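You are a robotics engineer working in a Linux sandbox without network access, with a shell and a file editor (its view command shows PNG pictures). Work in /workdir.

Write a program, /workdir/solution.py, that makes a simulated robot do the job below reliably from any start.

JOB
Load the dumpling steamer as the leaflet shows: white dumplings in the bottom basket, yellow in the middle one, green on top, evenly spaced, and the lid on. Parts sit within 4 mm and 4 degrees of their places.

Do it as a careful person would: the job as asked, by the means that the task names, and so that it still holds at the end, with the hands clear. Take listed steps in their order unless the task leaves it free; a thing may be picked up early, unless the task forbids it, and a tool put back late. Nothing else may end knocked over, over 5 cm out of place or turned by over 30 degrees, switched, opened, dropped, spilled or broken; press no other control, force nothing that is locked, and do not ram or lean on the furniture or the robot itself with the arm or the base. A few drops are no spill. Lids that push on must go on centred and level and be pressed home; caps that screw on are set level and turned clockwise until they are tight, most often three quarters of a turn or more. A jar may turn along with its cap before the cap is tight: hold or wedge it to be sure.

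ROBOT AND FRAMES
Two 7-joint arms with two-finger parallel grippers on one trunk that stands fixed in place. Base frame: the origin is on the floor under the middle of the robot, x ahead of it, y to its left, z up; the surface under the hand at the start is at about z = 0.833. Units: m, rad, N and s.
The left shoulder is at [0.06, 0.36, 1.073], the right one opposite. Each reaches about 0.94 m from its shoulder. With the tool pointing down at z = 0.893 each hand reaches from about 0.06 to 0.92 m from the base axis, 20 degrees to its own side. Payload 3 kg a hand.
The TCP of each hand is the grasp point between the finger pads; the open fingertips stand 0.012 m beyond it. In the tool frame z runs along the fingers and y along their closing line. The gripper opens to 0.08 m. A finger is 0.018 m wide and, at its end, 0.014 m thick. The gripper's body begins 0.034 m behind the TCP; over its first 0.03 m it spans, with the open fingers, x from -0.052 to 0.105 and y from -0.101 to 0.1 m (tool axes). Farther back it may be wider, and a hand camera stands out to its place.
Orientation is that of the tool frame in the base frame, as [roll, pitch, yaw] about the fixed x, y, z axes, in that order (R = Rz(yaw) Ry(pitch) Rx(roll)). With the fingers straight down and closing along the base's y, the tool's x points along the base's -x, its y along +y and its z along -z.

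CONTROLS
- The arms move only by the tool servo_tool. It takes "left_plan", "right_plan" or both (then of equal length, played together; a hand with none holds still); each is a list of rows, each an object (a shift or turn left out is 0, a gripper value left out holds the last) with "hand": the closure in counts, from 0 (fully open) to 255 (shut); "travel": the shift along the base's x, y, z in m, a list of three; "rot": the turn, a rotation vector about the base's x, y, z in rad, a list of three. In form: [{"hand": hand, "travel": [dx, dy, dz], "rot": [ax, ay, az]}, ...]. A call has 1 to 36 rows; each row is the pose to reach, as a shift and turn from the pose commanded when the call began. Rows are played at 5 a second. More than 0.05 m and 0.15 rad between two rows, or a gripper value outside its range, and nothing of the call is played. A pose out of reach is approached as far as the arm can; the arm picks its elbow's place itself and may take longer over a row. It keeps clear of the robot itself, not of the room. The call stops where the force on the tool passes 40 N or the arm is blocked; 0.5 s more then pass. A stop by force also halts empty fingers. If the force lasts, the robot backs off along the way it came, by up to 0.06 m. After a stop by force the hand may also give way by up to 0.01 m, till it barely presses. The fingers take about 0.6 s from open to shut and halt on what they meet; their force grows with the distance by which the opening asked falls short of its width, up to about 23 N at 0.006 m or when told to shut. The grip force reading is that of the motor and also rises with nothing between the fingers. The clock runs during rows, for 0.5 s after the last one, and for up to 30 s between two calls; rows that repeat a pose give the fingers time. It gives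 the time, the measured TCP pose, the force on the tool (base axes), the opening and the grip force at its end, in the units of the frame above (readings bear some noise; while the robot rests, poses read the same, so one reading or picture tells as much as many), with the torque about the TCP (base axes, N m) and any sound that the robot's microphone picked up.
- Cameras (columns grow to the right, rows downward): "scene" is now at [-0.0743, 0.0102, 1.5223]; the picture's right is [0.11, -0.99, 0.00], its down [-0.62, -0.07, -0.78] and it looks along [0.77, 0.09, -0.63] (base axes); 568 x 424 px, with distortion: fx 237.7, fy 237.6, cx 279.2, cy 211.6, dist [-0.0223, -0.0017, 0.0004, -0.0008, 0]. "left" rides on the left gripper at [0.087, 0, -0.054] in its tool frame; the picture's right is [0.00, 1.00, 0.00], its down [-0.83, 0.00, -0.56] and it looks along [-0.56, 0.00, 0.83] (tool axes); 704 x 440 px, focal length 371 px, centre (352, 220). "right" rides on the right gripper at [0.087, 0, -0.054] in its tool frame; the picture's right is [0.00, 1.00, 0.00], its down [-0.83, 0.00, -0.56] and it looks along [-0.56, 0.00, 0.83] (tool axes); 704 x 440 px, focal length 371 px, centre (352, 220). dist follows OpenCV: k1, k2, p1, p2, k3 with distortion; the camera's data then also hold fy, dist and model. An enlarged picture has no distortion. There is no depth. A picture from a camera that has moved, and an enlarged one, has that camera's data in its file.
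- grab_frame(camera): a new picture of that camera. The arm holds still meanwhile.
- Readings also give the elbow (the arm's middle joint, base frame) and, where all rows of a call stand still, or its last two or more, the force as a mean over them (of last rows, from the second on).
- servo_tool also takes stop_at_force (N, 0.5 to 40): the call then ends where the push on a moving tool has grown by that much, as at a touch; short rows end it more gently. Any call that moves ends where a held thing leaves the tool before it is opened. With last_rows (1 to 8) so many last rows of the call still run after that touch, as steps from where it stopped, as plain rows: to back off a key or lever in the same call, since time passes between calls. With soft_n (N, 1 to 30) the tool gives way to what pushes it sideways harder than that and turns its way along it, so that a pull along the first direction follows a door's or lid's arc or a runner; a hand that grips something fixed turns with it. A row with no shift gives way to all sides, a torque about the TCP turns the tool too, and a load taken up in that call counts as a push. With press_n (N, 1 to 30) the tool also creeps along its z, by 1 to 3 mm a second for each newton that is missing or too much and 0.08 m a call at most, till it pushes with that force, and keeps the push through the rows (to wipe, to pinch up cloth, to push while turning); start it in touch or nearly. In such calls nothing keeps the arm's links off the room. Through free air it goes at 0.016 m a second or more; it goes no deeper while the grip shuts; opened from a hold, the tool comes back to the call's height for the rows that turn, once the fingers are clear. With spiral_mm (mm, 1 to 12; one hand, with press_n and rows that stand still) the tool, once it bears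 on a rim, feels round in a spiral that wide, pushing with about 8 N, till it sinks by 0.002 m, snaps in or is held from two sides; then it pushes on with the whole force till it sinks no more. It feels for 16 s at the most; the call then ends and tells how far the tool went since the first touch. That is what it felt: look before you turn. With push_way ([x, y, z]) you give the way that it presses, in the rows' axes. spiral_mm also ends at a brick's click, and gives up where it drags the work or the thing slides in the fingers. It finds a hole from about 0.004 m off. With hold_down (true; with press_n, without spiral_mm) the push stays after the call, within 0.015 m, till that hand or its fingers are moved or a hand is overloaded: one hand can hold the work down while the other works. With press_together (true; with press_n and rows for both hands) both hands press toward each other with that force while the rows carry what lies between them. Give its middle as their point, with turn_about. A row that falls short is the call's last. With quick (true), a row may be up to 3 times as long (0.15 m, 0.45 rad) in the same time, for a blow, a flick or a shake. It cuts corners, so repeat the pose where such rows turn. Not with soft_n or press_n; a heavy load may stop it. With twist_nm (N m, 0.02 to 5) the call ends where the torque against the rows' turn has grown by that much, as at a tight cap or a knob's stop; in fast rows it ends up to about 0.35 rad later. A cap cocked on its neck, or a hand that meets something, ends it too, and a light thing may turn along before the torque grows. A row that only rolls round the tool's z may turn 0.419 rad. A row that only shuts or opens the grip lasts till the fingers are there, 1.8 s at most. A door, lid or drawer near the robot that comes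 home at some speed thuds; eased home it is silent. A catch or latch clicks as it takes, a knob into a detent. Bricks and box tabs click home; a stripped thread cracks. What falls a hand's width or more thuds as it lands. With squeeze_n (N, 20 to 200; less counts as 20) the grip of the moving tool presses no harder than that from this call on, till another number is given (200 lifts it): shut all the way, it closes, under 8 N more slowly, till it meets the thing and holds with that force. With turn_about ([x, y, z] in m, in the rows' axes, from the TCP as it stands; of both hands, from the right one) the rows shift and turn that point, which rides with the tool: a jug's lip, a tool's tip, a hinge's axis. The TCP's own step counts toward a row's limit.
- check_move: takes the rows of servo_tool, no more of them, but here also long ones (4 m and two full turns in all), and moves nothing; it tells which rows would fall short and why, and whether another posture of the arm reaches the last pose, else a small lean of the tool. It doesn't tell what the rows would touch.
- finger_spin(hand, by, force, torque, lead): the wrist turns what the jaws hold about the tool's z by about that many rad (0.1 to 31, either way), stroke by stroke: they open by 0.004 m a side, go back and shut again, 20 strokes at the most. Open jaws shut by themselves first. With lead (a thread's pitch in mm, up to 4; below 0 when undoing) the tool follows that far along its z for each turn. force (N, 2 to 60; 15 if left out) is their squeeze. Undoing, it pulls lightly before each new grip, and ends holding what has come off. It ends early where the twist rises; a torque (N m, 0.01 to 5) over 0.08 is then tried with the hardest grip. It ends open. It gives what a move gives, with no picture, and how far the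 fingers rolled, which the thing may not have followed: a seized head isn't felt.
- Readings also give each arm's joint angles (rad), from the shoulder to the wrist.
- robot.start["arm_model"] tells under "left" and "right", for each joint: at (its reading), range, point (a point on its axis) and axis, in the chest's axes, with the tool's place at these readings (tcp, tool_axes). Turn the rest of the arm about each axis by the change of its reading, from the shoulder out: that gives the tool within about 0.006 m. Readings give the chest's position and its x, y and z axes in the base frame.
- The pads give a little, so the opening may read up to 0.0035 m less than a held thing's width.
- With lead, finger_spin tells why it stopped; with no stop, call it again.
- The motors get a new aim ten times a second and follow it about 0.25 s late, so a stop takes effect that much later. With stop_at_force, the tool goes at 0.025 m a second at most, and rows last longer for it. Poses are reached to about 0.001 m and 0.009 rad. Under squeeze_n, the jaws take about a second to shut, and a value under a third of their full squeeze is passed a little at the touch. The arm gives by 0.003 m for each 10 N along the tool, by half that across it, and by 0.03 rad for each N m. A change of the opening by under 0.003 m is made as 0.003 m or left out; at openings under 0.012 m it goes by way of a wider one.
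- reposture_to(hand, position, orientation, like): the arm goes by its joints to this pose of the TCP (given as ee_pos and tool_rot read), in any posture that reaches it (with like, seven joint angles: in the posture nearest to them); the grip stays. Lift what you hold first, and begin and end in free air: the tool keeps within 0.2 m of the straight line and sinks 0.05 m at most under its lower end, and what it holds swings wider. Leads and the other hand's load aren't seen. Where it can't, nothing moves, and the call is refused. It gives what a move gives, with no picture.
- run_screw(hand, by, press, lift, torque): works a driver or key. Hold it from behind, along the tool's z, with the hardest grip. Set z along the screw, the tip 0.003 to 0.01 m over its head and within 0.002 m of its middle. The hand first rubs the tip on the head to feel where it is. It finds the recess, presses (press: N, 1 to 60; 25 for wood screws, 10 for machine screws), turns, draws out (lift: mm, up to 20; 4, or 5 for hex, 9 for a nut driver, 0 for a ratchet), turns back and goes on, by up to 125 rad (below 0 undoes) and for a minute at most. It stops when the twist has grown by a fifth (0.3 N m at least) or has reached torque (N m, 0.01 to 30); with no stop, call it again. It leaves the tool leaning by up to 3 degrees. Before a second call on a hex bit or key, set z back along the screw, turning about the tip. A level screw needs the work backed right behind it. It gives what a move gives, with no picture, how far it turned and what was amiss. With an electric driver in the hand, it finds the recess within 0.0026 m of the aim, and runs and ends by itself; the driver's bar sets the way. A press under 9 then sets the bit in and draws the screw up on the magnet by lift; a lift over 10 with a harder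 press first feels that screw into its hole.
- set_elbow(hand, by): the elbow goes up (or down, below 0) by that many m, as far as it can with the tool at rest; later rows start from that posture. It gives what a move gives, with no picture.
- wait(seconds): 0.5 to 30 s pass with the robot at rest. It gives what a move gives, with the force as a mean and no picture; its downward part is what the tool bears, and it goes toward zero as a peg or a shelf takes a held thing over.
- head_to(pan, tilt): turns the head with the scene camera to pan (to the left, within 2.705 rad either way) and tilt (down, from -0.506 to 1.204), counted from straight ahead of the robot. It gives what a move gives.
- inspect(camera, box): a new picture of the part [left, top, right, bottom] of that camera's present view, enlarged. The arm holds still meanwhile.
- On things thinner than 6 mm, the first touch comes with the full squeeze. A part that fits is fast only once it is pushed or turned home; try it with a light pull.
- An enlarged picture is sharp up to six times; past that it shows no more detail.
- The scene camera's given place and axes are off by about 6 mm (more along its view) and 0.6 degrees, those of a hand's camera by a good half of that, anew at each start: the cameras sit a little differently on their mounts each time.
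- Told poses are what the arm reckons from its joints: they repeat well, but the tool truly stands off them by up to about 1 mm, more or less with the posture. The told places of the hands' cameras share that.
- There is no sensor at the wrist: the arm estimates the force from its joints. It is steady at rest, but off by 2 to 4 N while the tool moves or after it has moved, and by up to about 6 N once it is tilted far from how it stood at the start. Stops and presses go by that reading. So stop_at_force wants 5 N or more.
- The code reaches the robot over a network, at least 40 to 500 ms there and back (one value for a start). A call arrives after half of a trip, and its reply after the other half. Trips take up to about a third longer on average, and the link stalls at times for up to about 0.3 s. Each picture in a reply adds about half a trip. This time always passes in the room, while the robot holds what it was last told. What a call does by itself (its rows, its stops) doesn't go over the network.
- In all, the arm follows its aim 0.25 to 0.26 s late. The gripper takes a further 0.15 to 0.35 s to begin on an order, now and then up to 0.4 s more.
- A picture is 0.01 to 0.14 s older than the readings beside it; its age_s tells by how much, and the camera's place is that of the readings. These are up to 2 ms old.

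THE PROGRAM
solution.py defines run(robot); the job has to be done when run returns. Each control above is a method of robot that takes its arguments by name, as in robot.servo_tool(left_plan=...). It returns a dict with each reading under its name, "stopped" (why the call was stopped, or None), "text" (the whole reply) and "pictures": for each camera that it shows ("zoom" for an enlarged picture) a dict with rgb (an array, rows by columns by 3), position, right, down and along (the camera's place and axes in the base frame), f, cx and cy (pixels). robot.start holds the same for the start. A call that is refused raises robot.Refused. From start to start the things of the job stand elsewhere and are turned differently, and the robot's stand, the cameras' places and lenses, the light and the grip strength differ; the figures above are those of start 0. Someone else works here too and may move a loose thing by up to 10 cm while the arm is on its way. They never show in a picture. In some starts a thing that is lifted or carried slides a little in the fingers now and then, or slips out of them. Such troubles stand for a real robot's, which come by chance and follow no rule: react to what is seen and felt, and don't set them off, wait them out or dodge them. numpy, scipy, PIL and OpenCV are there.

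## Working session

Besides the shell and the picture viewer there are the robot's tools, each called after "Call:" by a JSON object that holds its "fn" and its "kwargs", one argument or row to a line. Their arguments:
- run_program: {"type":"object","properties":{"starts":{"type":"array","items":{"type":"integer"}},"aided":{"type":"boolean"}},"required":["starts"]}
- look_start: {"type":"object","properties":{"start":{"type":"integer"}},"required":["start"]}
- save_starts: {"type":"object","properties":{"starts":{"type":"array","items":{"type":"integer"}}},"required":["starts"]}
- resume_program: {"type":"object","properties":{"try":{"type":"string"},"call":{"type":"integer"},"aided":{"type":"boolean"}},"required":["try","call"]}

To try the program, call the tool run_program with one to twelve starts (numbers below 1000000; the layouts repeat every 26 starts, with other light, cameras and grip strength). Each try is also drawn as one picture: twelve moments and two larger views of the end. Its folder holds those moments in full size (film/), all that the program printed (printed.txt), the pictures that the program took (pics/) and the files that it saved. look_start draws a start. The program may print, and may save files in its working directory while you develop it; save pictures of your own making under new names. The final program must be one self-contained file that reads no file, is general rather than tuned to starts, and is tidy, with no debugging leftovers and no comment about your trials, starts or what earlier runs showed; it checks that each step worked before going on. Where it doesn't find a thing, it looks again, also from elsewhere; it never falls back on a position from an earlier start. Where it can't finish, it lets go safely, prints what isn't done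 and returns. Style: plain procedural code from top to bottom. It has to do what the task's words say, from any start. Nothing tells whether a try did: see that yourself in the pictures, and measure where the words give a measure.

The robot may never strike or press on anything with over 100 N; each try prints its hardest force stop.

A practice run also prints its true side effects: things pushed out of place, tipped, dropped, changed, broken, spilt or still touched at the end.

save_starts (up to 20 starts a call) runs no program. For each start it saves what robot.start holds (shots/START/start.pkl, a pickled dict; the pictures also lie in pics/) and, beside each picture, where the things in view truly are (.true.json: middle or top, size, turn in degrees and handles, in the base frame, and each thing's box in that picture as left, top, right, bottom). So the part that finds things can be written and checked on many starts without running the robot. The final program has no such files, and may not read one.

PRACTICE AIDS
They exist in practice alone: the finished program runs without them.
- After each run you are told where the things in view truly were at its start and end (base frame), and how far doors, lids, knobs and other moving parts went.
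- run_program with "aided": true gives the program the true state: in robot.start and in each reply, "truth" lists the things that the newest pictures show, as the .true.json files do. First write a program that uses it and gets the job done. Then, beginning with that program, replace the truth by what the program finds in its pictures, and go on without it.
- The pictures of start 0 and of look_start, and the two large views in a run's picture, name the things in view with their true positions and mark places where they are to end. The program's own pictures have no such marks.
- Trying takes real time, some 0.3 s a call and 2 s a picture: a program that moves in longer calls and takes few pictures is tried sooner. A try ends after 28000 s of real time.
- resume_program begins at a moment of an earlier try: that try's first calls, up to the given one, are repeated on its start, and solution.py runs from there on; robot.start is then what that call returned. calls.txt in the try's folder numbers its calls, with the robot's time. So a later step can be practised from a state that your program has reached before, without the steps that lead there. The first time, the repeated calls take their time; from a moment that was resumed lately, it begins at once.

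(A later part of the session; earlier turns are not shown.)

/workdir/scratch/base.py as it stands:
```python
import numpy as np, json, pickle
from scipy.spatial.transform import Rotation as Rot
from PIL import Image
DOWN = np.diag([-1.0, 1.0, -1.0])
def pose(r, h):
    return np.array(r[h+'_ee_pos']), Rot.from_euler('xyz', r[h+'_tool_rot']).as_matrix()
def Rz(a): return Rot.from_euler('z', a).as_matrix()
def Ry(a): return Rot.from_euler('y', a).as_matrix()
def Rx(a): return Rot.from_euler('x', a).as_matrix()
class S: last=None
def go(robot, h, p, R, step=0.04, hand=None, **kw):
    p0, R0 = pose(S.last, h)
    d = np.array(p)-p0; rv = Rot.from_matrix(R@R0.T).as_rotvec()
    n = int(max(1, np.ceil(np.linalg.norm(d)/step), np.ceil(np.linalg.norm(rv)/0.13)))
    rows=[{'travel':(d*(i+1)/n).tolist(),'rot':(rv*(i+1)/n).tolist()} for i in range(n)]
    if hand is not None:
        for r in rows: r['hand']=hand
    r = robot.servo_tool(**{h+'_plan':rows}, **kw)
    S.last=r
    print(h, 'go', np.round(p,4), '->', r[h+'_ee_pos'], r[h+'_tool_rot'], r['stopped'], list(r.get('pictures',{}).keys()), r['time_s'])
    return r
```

Call:
{"fn": "run_program", "kwargs": {
  "starts": [0],
  "aided": true
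}}

```text
start 0: the program ran to its end; ended at 8 s after 7 calls; force stops 0; side effects: none; picture: runs/004_start0/film.png
truly, at the start (base frame, m): bamboo basket middle [0.665, 0.23, 0.861], turned -90.0 degrees; white dumpling middle [0.625, 0.011, 0.847], turned 100.0 degrees; white dumpling middle [0.666, -0.122, 0.855], turned -50.0 degrees; white dumpling middle [0.732, -0.188, 0.855], turned -10.0 degrees; bamboo basket middle [0.84, 0.23, 0.861], turned -55.0 degrees; yellow dumpling middle [0.6, -0.122, 0.855], turned -90.0 degrees; yellow dumpling middle [0.666, -0.188, 0.855], turned -50.0 degrees; yellow dumpling middle [0.732, -0.056, 0.855], turned -10.0 degrees; bamboo basket middle [0.743, 0.385, 0.861], turned -22.0 degrees; green dumpling middle [0.6, -0.188, 0.855], turned -90.0 degrees; green dumpling middle [0.666, -0.056, 0.855], turned -50.0 degrees; green dumpling middle [0.732, -0.122, 0.855], turned -10.0 degrees; bamboo lid middle [0.912, -0.176, 0.854], turned 155.0 degrees; dumpling board middle [0.666, -0.122, 0.837], turned -90.0 degrees; steamer pot middle [0.76, 0.065, 0.868], turned 0.0 degrees
truly, at the end (base frame, m): bamboo basket middle [0.665, 0.23, 0.861], turned -90.0 degrees; white dumpling middle [0.625, 0.011, 0.847], turned 100.0 degrees; white dumpling middle [0.666, -0.122, 0.855], turned -50.0 degrees; white dumpling middle [0.732, -0.188, 0.855], turned -10.0 degrees; bamboo basket middle [0.84, 0.23, 0.861], turned -55.0 degrees; yellow dumpling middle [0.6, -0.122, 0.855], turned -90.0 degrees; yellow dumpling middle [0.666, -0.188, 0.855], turned -50.0 degrees; yellow dumpling middle [0.732, -0.056, 0.855], turned -10.0 degrees; bamboo basket middle [0.743, 0.385, 0.861], turned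 -22.0 degrees; green dumpling middle [0.6, -0.188, 0.855], turned -90.0 degrees; green dumpling middle [0.666, -0.056, 0.855], turned -50.0 degrees; green dumpling middle [0.732, -0.122, 0.855], turned -10.0 degrees; bamboo lid middle [0.912, -0.176, 0.854], turned 155.0 degrees; steamer pot middle [0.76, 0.065, 0.868], turned 0.0 degrees; steamer leaflet middle [1.08, 0.159, 0.966], turned -84.0 degrees; dumpling board middle [0.666, -0.122, 0.837], turned -90.0 degrees
[('bamboo basket', [0.665, 0.23, 0.861]), ('white dumpling', [0.625, 0.011, 0.847]), ('white dumpling', [0.666, -0.122, 0.855]), ('white dumpling', [0.732, -0.188, 0.855]), ('bamboo basket', [0.84, 0.23, 0.861]), ('yellow dumpling', [0.6, -0.122, 0.855]), ('yellow dumpling', [0.666, -0.188, 0.855]), ('yellow dumpling', [0.732, -0.056, 0.855]), ('bamboo basket', [0.743, 0.385, 0.861]), ('green dumpling', [0.6, -0.188, 0.855]), ('green dumpling', [0.666, -0.056, 0.855]), ('green dumpling', [0.732, -0.122, 0.855]), ('bamboo lid', [0.912, -0.176, 0.854]), ('dumpling board', [0.666, -0.122, 0.837]), ('steamer pot', [0.76, 0.065, 0.868])]
left go [0.5  0.45 1.15] -> [0.4993, 0.4505, 1.1504] [-3.138, 0.0, 3.14] None [] 2.1
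time_s: 2.1
left_ee_pos: [0.4993, 0.4505, 1.1504]
left_tool_rot: [-3.138, 0.0, 3.14]
left_wrist_force: [1.9, -0.7, 1.2]
left_ft_torque: [0.27, 0.16, 0.05]
left_opening: 0.08
left_finger_force: 0.0
left_joint angles: [0.038, -0.356, -0.213, 2.232, -0.075, 1.258, -0.141]
left_elbow: [0.0261, 0.379, 1.3969]
right_ee_pos: [0.5549, -0.2666, 1.1244]
right_tool_rot: [3.141, 0.0, 3.14]
right_wrist_force: [0.8, 0.1, -1.0]
right_ft_torque: [0.0, 0.16, 0.08]
right_opening: 0.08
right_finger_force: 0.0
right_joint angles: [0.094, -0.168, 0.087, 2.121, 0.016, 1.189, 0.176]
right_elbow: [0.0868, -0.3499, 1.3981]
left joints allow a turn about the tool's z of: [4.363, -2.269]
chest position: [0.0, -0.0001, 1.0729]
chest axes: [[1.0, 0.0, 0.0], [0.0, 1.0, 0.0001], [0.0, -0.0001, 1.0]]
head pan, tilt: [0.113, 0.679]
taken
5.58 times; it has an f, cx and cy of its own
left go [0.8 0.1 1.1] -> [0.8002, 0.1008, 1.1001] [3.138, 0.449, 3.14] None [] 6.9
2.00 times; it has an f, cx and cy of its own
2.00 times; it has an f, cx and cy of its own
```

```bash
cd /workdir && ls -R runs/004_start0 | head -50; cat runs/004_start0/calls.txt; cat runs/004_start0/pics/*zoom*.json
```

```text
runs/004_start0:
calls.txt
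film
film.png
pics
printed.txt
solution.py

runs/004_start0/film:
00_0s.png
01_0s.png
02_2s.png
03_2s.png
04_2s.png
05_2s.png
06_8s.png
07_8s.png
08_8s.png
09_8s.png
10_8s.png
11_8s.png

runs/004_start0/pics:
000_left.json
000_left.png
000_right.json
000_right.png
000_scene.json
000_scene.png
002_scene.json
002_scene.png
003_zoom.json
003_zoom.png
005_left.json
005_left.png
006_zoom.json
006_zoom.png
008_zoom.json
008_zoom.png
1 2.1 s servo_tool
2 2.4 s grab_frame
3 2.8 s inspect
4 6.9 s servo_tool
5 7.2 s grab_frame
6 7.7 s inspect
7 8.1 s inspect
{"position": [-0.0743, 0.0102, 1.5223], "right": [0.1128, -0.9936, 0.0], "down": [-0.6235, -0.0708, -0.7786], "along": [0.7736, 0.0878, -0.6275], "f": 1325.2, "cx": 251.2, "cy": 541.7, "age_s": 0.054}{"position": [0.6971, 0.1021, 1.1107], "right": [-0.0004, 1.0, 0.003], "down": [0.502, -0.0024, 0.8649], "along": [0.8649, 0.0019, -0.502], "f": 741.2, "cx": 352.0, "cy": 320.0, "age_s": 0.026}{"position": [0.6971, 0.1021, 1.1106], "right": [-0.0004, 1.0, 0.003], "down": [0.502, -0.0024, 0.8649], "along": [0.8649, 0.0019, -0.502], "f": 741.2, "cx": 352.0, "cy": 120.0, "age_s": 0.051}
```

View /workdir/runs/004_start0/pics/003_zoom.png

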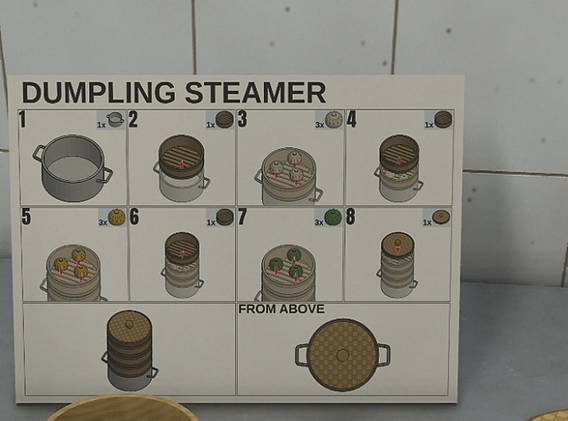

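View /workdir/runs/004_start0/pics/005_left.png

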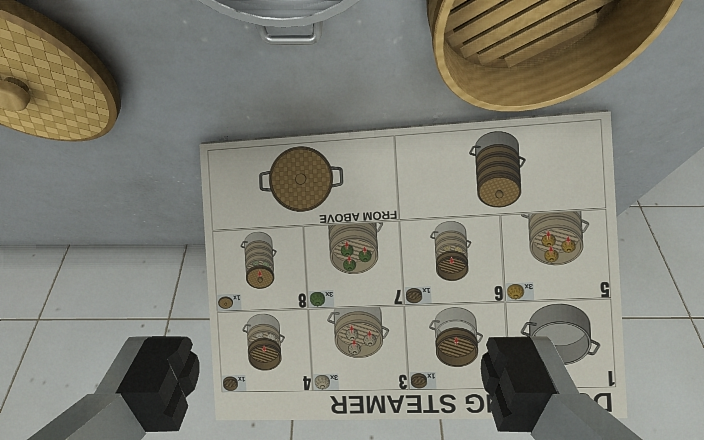

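View /workdir/runs/004_start0/film.png

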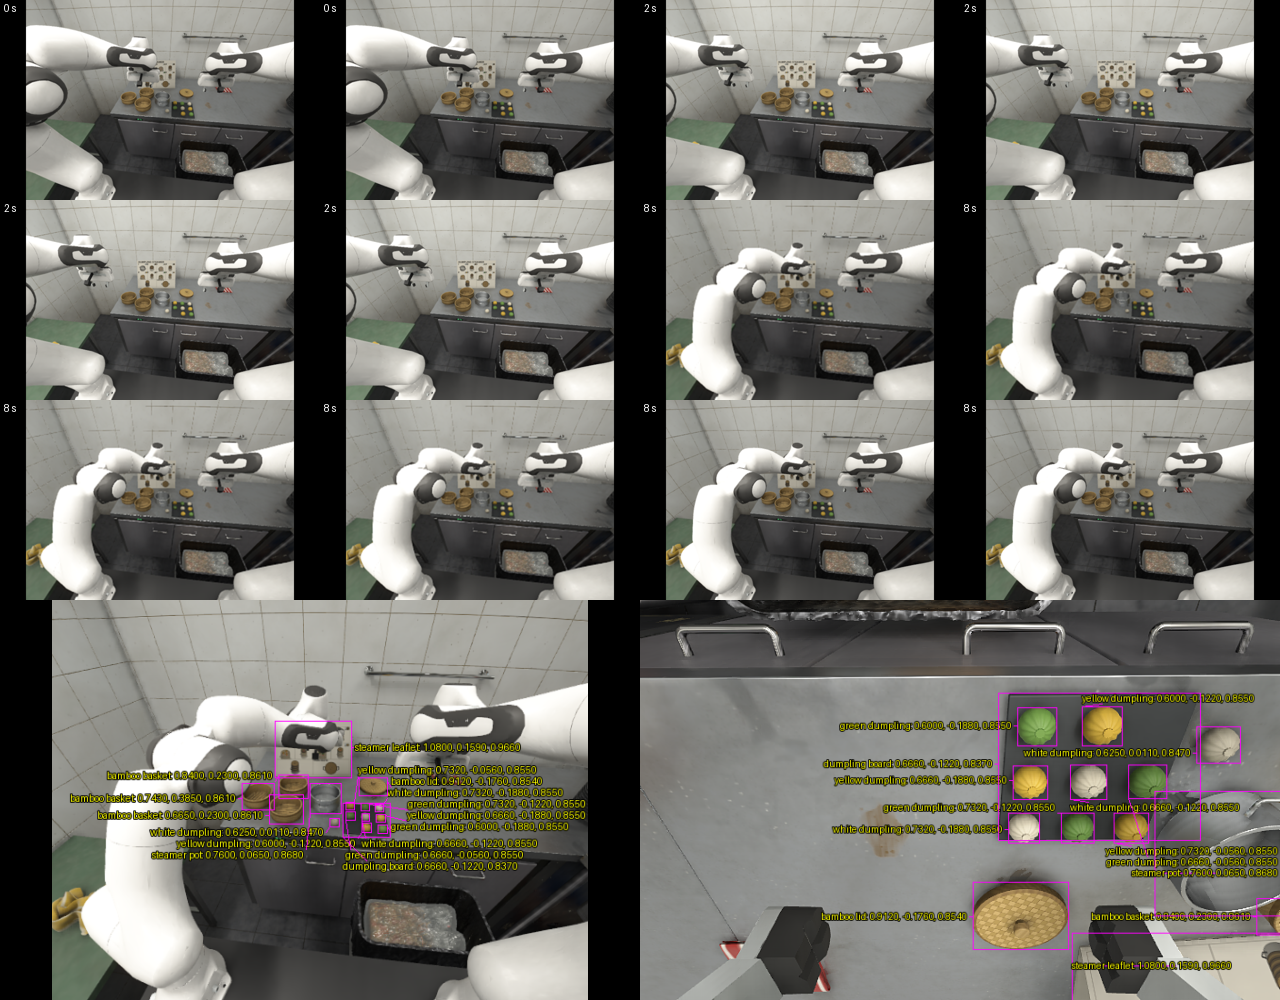

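```bash
cd /workdir && cat scratch/base.py > solution.py; cat >> solution.py <<'E'
def proj(pic,P):
    d=np.array(P)-pic['position']; z=d@pic['along']
    return pic['cx']+pic['f']*(d@pic['right'])/z, pic['cy']+pic['f']*(d@pic['down'])/z
def zoom(robot,cam,pic,P,w,name):
    u,v=proj(pic,P); h=w*440/704
    l=float(np.clip(u-w/2,0,704-w)); t=float(np.clip(v-h/2,0,440-h))
    r=robot.inspect(camera=cam,box=[int(l),int(t),int(l+w),int(t+h)])
    z=r['pictures']['zoom']; Image.fromarray(z['rgb']).save(name+'.png'); pickle.dump(z,open(name+'.pkl','wb'))
    return z
def run(robot):
    S.last=robot.start
    r=go(robot,'left',[0.80,0.14,1.12],Ry(-0.62)@DOWN)
    r=robot.grab_frame(camera='left'); pic=r['pictures']['left']
    Image.fromarray(pic['rgb']).save('leaf.png'); pickle.dump(pic,open('leaf.pkl','wb'))
    lf=[t for t in r['truth'] if 'leaflet' in t['name']][0]; print(lf)
    c=np.array(lf['centre']); a=np.radians(-84); ex=np.array([np.cos(a),np.sin(a),0]); up=np.array([0.3*-np.sin(a),0.3*np.cos(a),0.95])
    k=0
    for row,v in enumerate((0.07,-0.005)):
        for u in (-0.135,-0.045,0.045,0.135):
            k+=1
            zoom(robot,'left',pic,c+u*ex+v*up,136,f'panel{k}')
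    zoom(robot,'left',pic,c-0.09*ex-0.085*up,136,'panel9')
    zoom(robot,'left',pic,c+0.09*ex-0.085*up,136,'panel10')
    # close looks
    r=go(robot,'left',[0.60,0.23,1.02],Ry(0.0)@DOWN)
    r=robot.grab_frame(camera='left'); pic=r['pictures']['left']
    zoom(robot,'left',pic,[0.665,0.23,0.86],352,'basket_a')
    r=go(robot,'left',[0.52,0.23,0.96],Ry(-0.6)@DOWN)
    r=robot.grab_frame(camera='left'); pic=r['pictures']['left']
    zoom(robot,'left',pic,[0.665,0.23,0.86],352,'basket_b')
    zoom(robot,'left',pic,[0.76,0.065,0.87],280,'pot_b')
    r=go(robot,'left',[0.52,0.23,1.1],DOWN)
    r=go(robot,'left',[0.70,0.065,1.06],Ry(0.3)@DOWN)
    r=robot.grab_frame(camera='left'); pic=r['pictures']['left']
    zoom(robot,'left',pic,[0.76,0.065,0.88],440,'pot_a')
    r=go(robot,'left',[0.55,0.35,1.15],DOWN)
    r=go(robot,'right',[0.76,-0.19,0.96],Ry(-0.6)@DOWN)
    r=robot.grab_frame(camera='right'); pic=r['pictures']['right']
    zoom(robot,'right',pic,[0.912,-0.176,0.85],280,'lid_b')
    r=go(robot,'right',[0.48,-0.19,0.96],Ry(-0.6)@DOWN)
    r=go(robot,'right',[0.48,-0.19,0.90],Ry(-0.6)@DOWN)
    r=robot.grab_frame(camera='right'); pic=r['pictures']['right']
    zoom(robot,'right',pic,[0.6,-0.188,0.855],140,'dump_b')
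    r=go(robot,'right',[0.48,-0.19,1.0],DOWN)
    r=go(robot,'right',[0.666,-0.122,1.0],Ry(0.3)@DOWN)
    r=robot.grab_frame(camera='right'); pic=r['pictures']['right']
    zoom(robot,'right',pic,[0.6,-0.122,0.855],140,'dump_a')
    zoom(robot,'right',pic,[0.666,-0.122,0.855],140,'dump_c')
E
```

```text
(no output)
```

Call:
{"fn": "run_program", "kwargs": {
  "starts": [0],
  "aided": true
}}

```text
start 0: the program ran to its end; ended at 39 s after 36 calls; force stops 0; side effects: none; picture: runs/005_start0/film.png
truly, at the start (base frame, m): bamboo basket middle [0.665, 0.23, 0.861], turned -90.0 degrees; white dumpling middle [0.625, 0.011, 0.847], turned 100.0 degrees; white dumpling middle [0.666, -0.122, 0.855], turned -50.0 degrees; white dumpling middle [0.732, -0.188, 0.855], turned -10.0 degrees; bamboo basket middle [0.84, 0.23, 0.861], turned -55.0 degrees; yellow dumpling middle [0.6, -0.122, 0.855], turned -90.0 degrees; yellow dumpling middle [0.666, -0.188, 0.855], turned -50.0 degrees; yellow dumpling middle [0.732, -0.056, 0.855], turned -10.0 degrees; bamboo basket middle [0.743, 0.385, 0.861], turned -22.0 degrees; green dumpling middle [0.6, -0.188, 0.855], turned -90.0 degrees; green dumpling middle [0.666, -0.056, 0.855], turned -50.0 degrees; green dumpling middle [0.732, -0.122, 0.855], turned -10.0 degrees; bamboo lid middle [0.912, -0.176, 0.854], turned 155.0 degrees; dumpling board middle [0.666, -0.122, 0.837], turned -90.0 degrees; steamer pot middle [0.76, 0.065, 0.868], turned 0.0 degrees
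truly, at the end (base frame, m): bamboo basket middle [0.665, 0.23, 0.861], turned -90.0 degrees; white dumpling middle [0.625, 0.011, 0.847], turned 100.0 degrees; white dumpling middle [0.666, -0.122, 0.855], turned -50.0 degrees; white dumpling middle [0.732, -0.188, 0.855], turned -10.0 degrees; bamboo basket middle [0.84, 0.23, 0.861], turned -55.0 degrees; yellow dumpling middle [0.6, -0.122, 0.855], turned -90.0 degrees; yellow dumpling middle [0.666, -0.188, 0.855], turned -50.0 degrees; yellow dumpling middle [0.732, -0.056, 0.855], turned -10.0 degrees; bamboo basket middle [0.743, 0.385, 0.861], turned -22.0 degrees; green dumpling middle [0.6, -0.188, 0.855], turned -90.0 degrees; green dumpling middle [0.666, -0.056, 0.855], turned -50.0 degrees; green dumpling middle [0.732, -0.122, 0.855], turned -10.0 degrees; bamboo lid middle [0.912, -0.176, 0.854], turned 155.0 degrees; dumpling board middle [0.666, -0.122, 0.837], turned -90.0 degrees; steamer pot middle [0.76, 0.065, 0.868], turned 0.0 degrees
left go [0.8  0.14 1.12] -> [0.7996, 0.1399, 1.1203] [3.14, 0.618, -3.14] None [] 2.1
{'name': 'steamer leaflet', 'centre': [1.08, 0.159, 0.966], 'size': [0.42, 0.193, 0.265], 'yaw': -84.0, 'tilt': 0, 'foot_top_z': [0.833, 1.098]}
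left go [0.6  0.23 1.02] -> [0.6003, 0.2303, 1.0208] [-3.138, 0.005, 3.141] None [] 11.0
left go [0.52 0.23 0.96] -> [0.5198, 0.2306, 0.9593] [-3.137, 0.595, -3.136] None [] 14.3
left go [0.52 0.23 1.1 ] -> [0.5193, 0.2287, 1.1] [-3.141, 0.0, 3.134] None [] 18.2
left go [0.7   0.065 1.06 ] -> [0.7005, 0.0656, 1.0603] [3.133, -0.297, -3.138] None [] 20.4
left go [0.55 0.35 1.15] -> [0.5499, 0.3506, 1.1496] [-3.138, -0.001, -3.142] None [] 24.1
right go [ 0.76 -0.19  0.96] -> [0.7592, -0.1898, 0.9607] [-3.14, 0.601, 3.138] None [] 26.5
right go [ 0.48 -0.19  0.96] -> [0.4801, -0.1901, 0.9597] [3.14, 0.602, -3.138] None [] 29.8
right go [ 0.48 -0.19  0.9 ] -> [0.4796, -0.1906, 0.8999] [3.141, 0.599, -3.137] None [] 33.0
right go [ 0.48 -0.19  1.  ] -> [0.4801, -0.1895, 1.0005] [-3.141, 0.002, 3.138] None [] 35.9
right go [ 0.666 -0.122  1.   ] -> [0.6667, -0.1225, 0.9996] [-3.138, -0.305, 3.138] None [] 37.7
```

```bash
cd /workdir && ls runs/005_start0; cat > scratch/mont.py <<'E'
import sys
from PIL import Image
def mont(files,out,cols=2,rot=0,w=None):
    ims=[Image.open(f).convert('RGB').rotate(rot) for f in files]
    if w: ims=[i.resize((w,int(i.height*w/i.width)),Image.LANCZOS) for i in ims]
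    W=max(i.width for i in ims);H=max(i.height for i in ims)
    S=Image.new('RGB',(W*cols,H*((len(ims)+cols-1)//cols)))
    for k,i in enumerate(ims): S.paste(i,((k%cols)*W,(k//cols)*H))
    S.save(out)
if __name__=='__main__':
    mont(sys.argv[5:],sys.argv[1],int(sys.argv[2]),int(sys.argv[3]),int(sys.argv[4]))
E
d=runs/005_start0; python3 scratch/mont.py scratch/m1.png 2 180 0 $d/panel{1,2,3,4,5,6}.png; python3 scratch/mont.py scratch/m2.png 2 180 0 $d/panel{7,8,9,10}.png; python3 scratch/mont.py scratch/m3.png 2 180 0 $d/{basket_a,basket_b,pot_a,pot_b,lid_b,dump_b,dump_a,dump_c}.png
```

```text
basket_a.pkl
basket_a.png
basket_b.pkl
basket_b.png
calls.txt
dump_a.pkl
dump_a.png
dump_b.pkl
dump_b.png
dump_c.pkl
dump_c.png
film
film.png
leaf.pkl
leaf.png
lid_b.pkl
lid_b.png
panel1.pkl
panel1.png
panel10.pkl
panel10.png
panel2.pkl
panel2.png
panel3.pkl
panel3.png
panel4.pkl
panel4.png
panel5.pkl
panel5.png
panel6.pkl
panel6.png
panel7.pkl
panel7.png
panel8.pkl
panel8.png
panel9.pkl
panel9.png
pics
pot_a.pkl
pot_a.png
pot_b.pkl
pot_b.png
printed.txt
solution.py
```

View /workdir/scratch/m1.png

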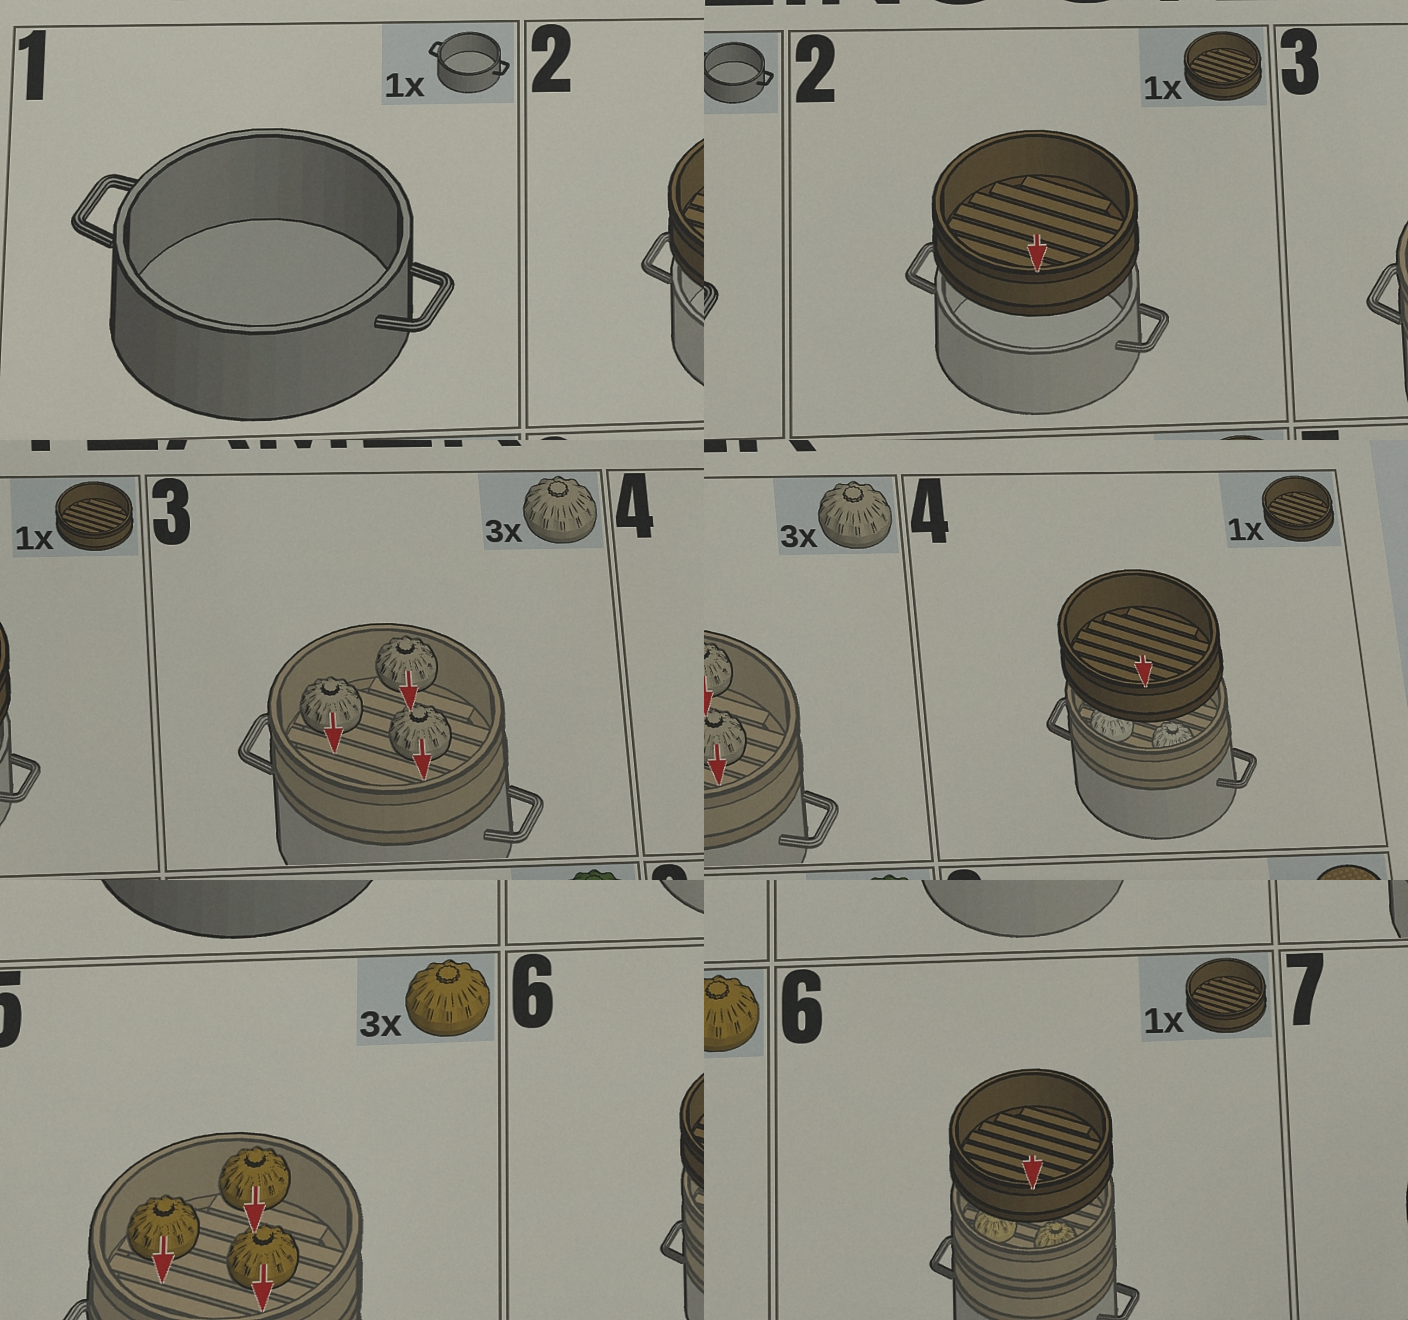

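View /workdir/scratch/m2.png

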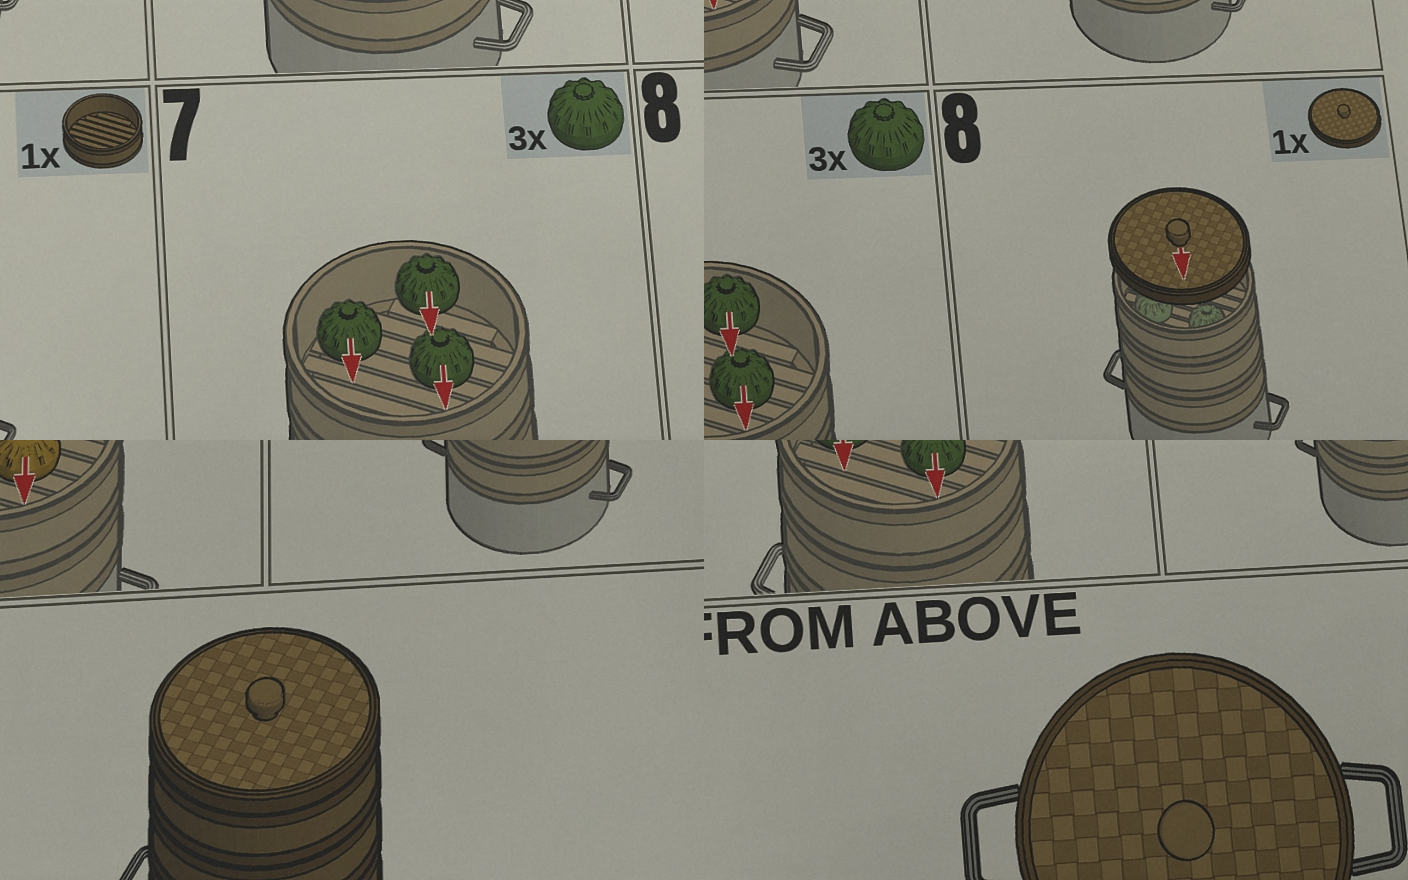

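View /workdir/scratch/m3.png

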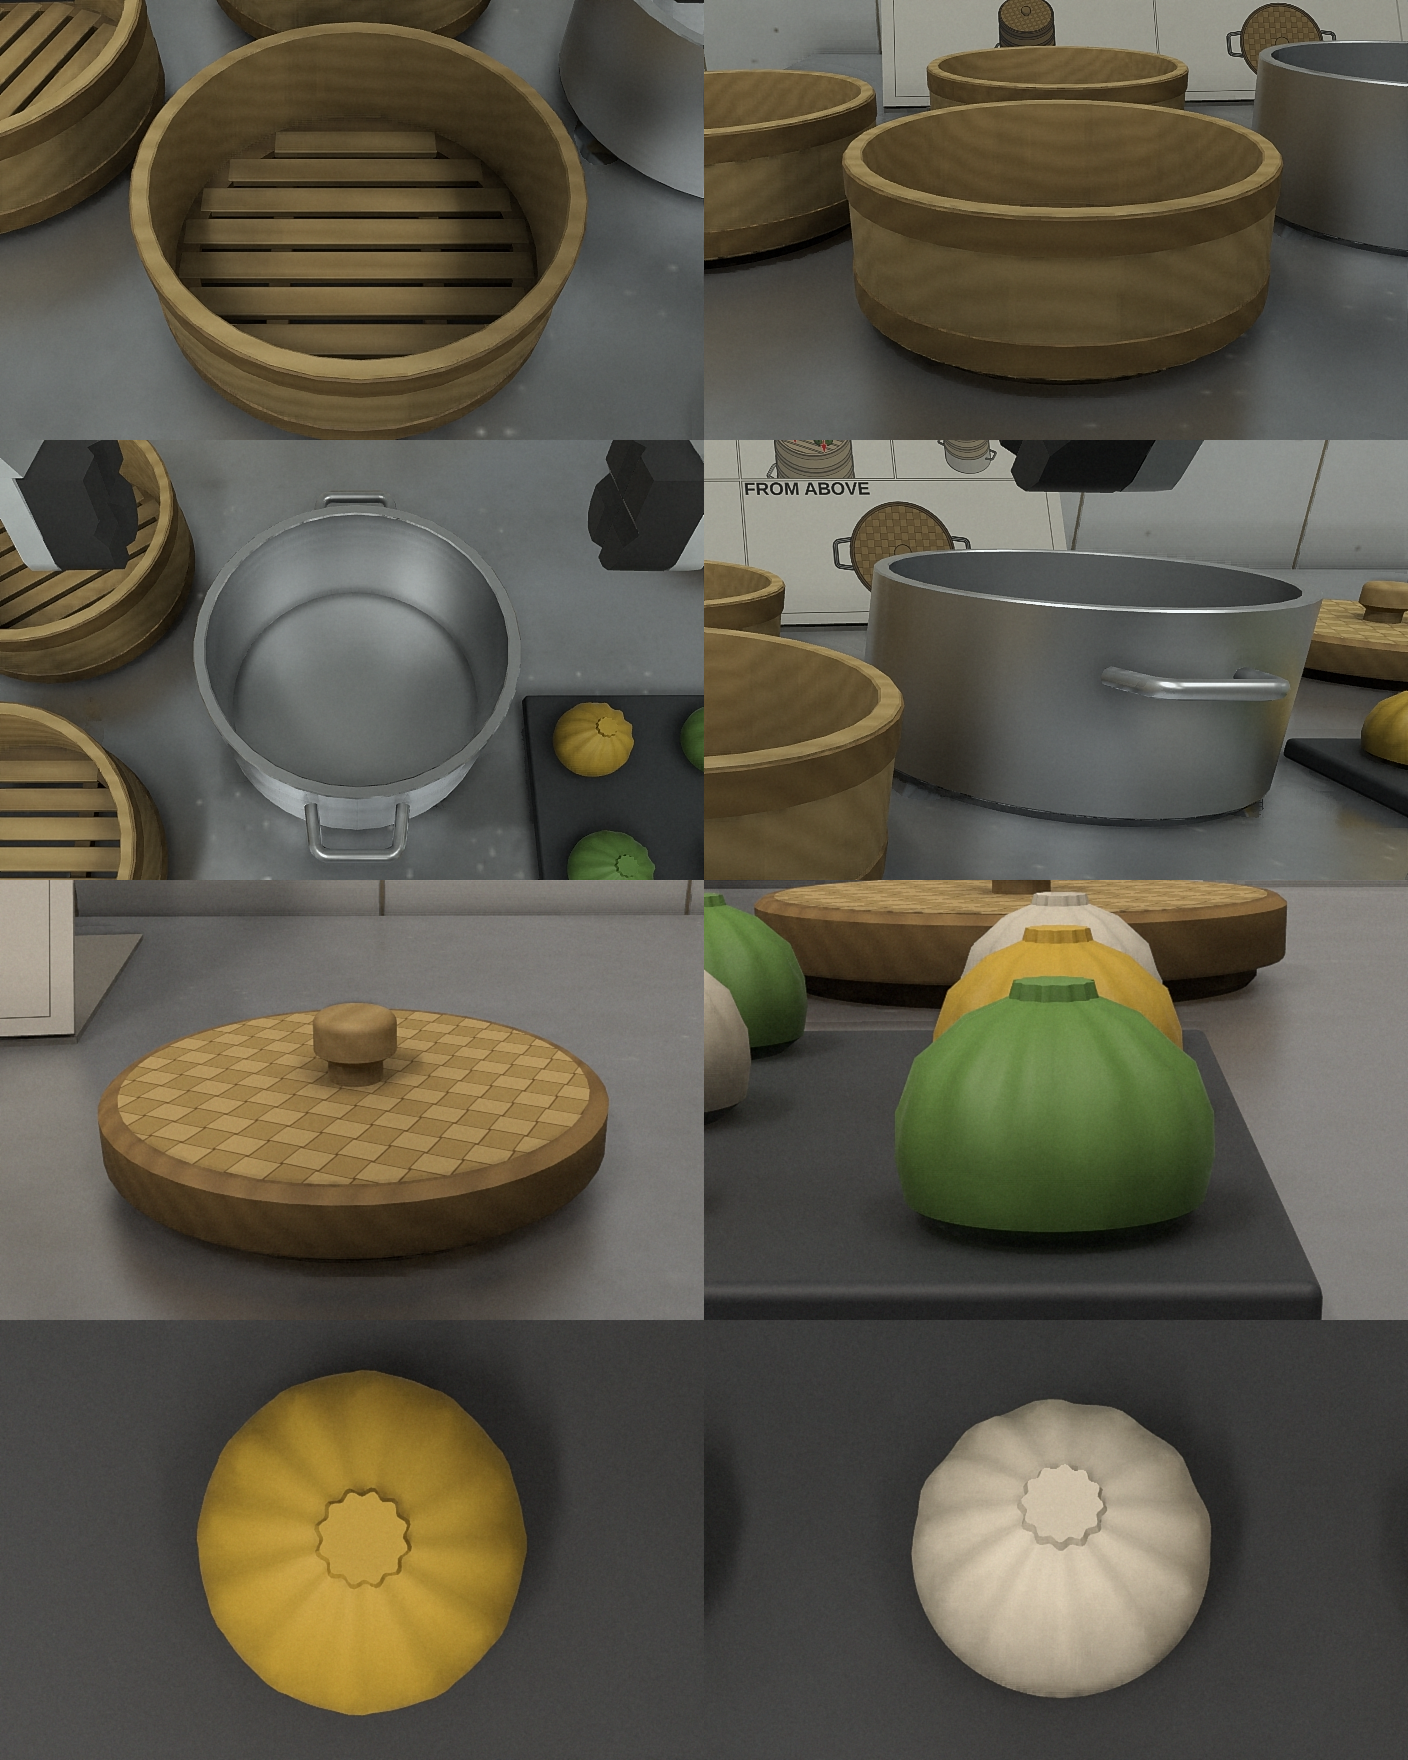

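```bash
cd /workdir && python3 -c "
from PIL import Image
Image.open('runs/005_start0/leaf.png').resize((1408,880),Image.LANCZOS).save('scratch/a.png')"
```

```text
(no output)
```

View /workdir/scratch/a.png

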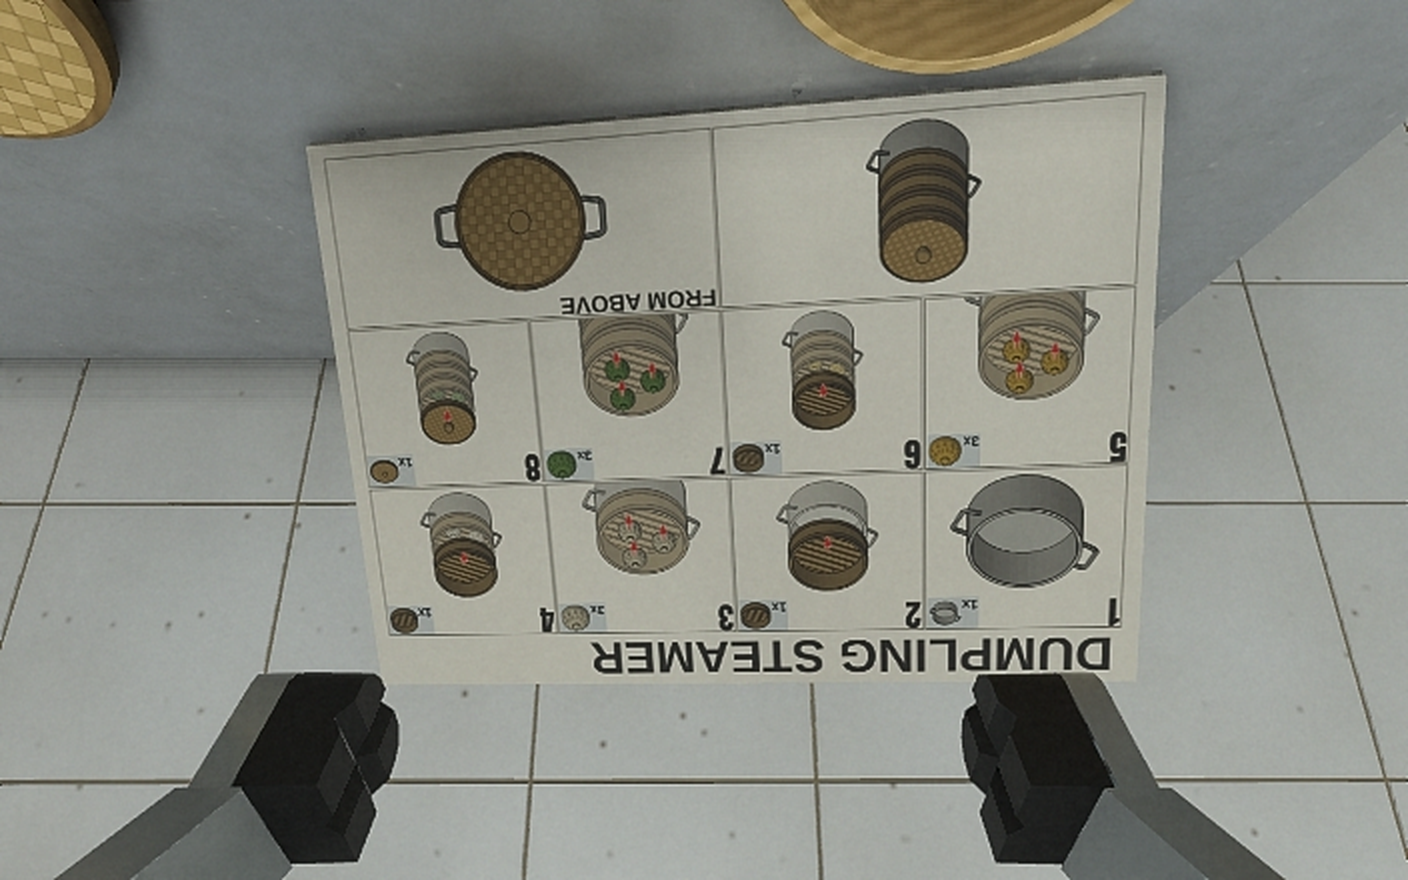

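```bash
cd /workdir && cat > scratch/rect.py <<'E'
import pickle, numpy as np, cv2
from scipy.optimize import least_squares
from scipy.spatial.transform import Rotation as Rot
from PIL import Image
d='runs/005_start0/'
pic=pickle.load(open(d+'leaf.pkl','rb'))
def proj(pic,P):
    D=np.array(P)-pic['position']; z=D@pic['along']
    return np.stack([pic['cx']+pic['f']*(D@pic['right'])/z, pic['cy']+pic['f']*(D@pic['down'])/z],-1)
obs=np.array([[1166,75],[306,146],[382,684],[1136,682]])/2
def plane(x):
    R=Rot.from_rotvec(x[3:6]).as_matrix(); return x[:3],R[:,0],R[:,1]
def res(x):
    o,ex,ey=plane(x); h=x[6]
    return (proj(pic,[o,o+.42*ex,o+.42*ex+h*ey,o+h*ey])-obs).ravel()
R0=np.array([[0.1,-1,0],[0.45,0.05,0.88],[0,0,0]]); R0[2]=np.cross(R0[0],R0[1])
s=least_squares(res,np.r_[0.98,0.36,0.835,Rot.from_matrix(R0.T).as_rotvec(),0.3]); print(s.x,s.fun)
o,ex,ey=plane(s.x); H=s.x[6]; print(o,ex,ey,o+.42*ex+H*ey, o+H*ey)
cen={3:(.262,.225),5:(.058,.135),7:(.262,.135),4:(.362,.225),2:(.16,.225),1:(.058,.225),10:(.31,.05),8:(.362,.135),6:(.16,.135)}
for k,(u,v) in cen.items():
    z=pickle.load(open(d+f'panel{k}.pkl','rb'))
    g=np.arange(-500,500)*0.0001
    U,V=np.meshgrid(u+g,v-g)
    P=o+U[...,None]*ex+V[...,None]*ey
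    uv=(proj(z,P)-0.5).astype(np.float32)
    Image.fromarray(cv2.remap(z['rgb'],uv[...,0],uv[...,1],cv2.INTER_CUBIC)).save(f'scratch/rp{k}.png')
E
python3 scratch/rect.py; python3 - <<'E'
from PIL import Image, ImageDraw
import numpy as np
S=Image.new('RGB',(2000,1000))
for i,k in enumerate((3,7)):
    im=Image.open(f'/workdir/scratch/rp{k}.png').point(lambda v:min(255,int(v*1.4)))
    S.paste(im,(i*1000,0))
S.save('/workdir/scratch/a.png')
E
```

```text
[ 0.95609036  0.35440826  0.8388588   0.84475239 -0.75033365 -1.31566171
  0.30025487] [ 0.10626894 -0.09226156  0.11834448  0.0952005  -0.1238178   0.0832148
 -0.13212972 -0.06586894]
[0.95609036 0.35440826 0.8388588 ] [ 0.11316417 -0.99357244 -0.00277111] [0.50348898 0.05494065 0.86225308] [ 1.15479433 -0.04639596  1.09659062] [1.10726538 0.37090446 1.09775448]
```

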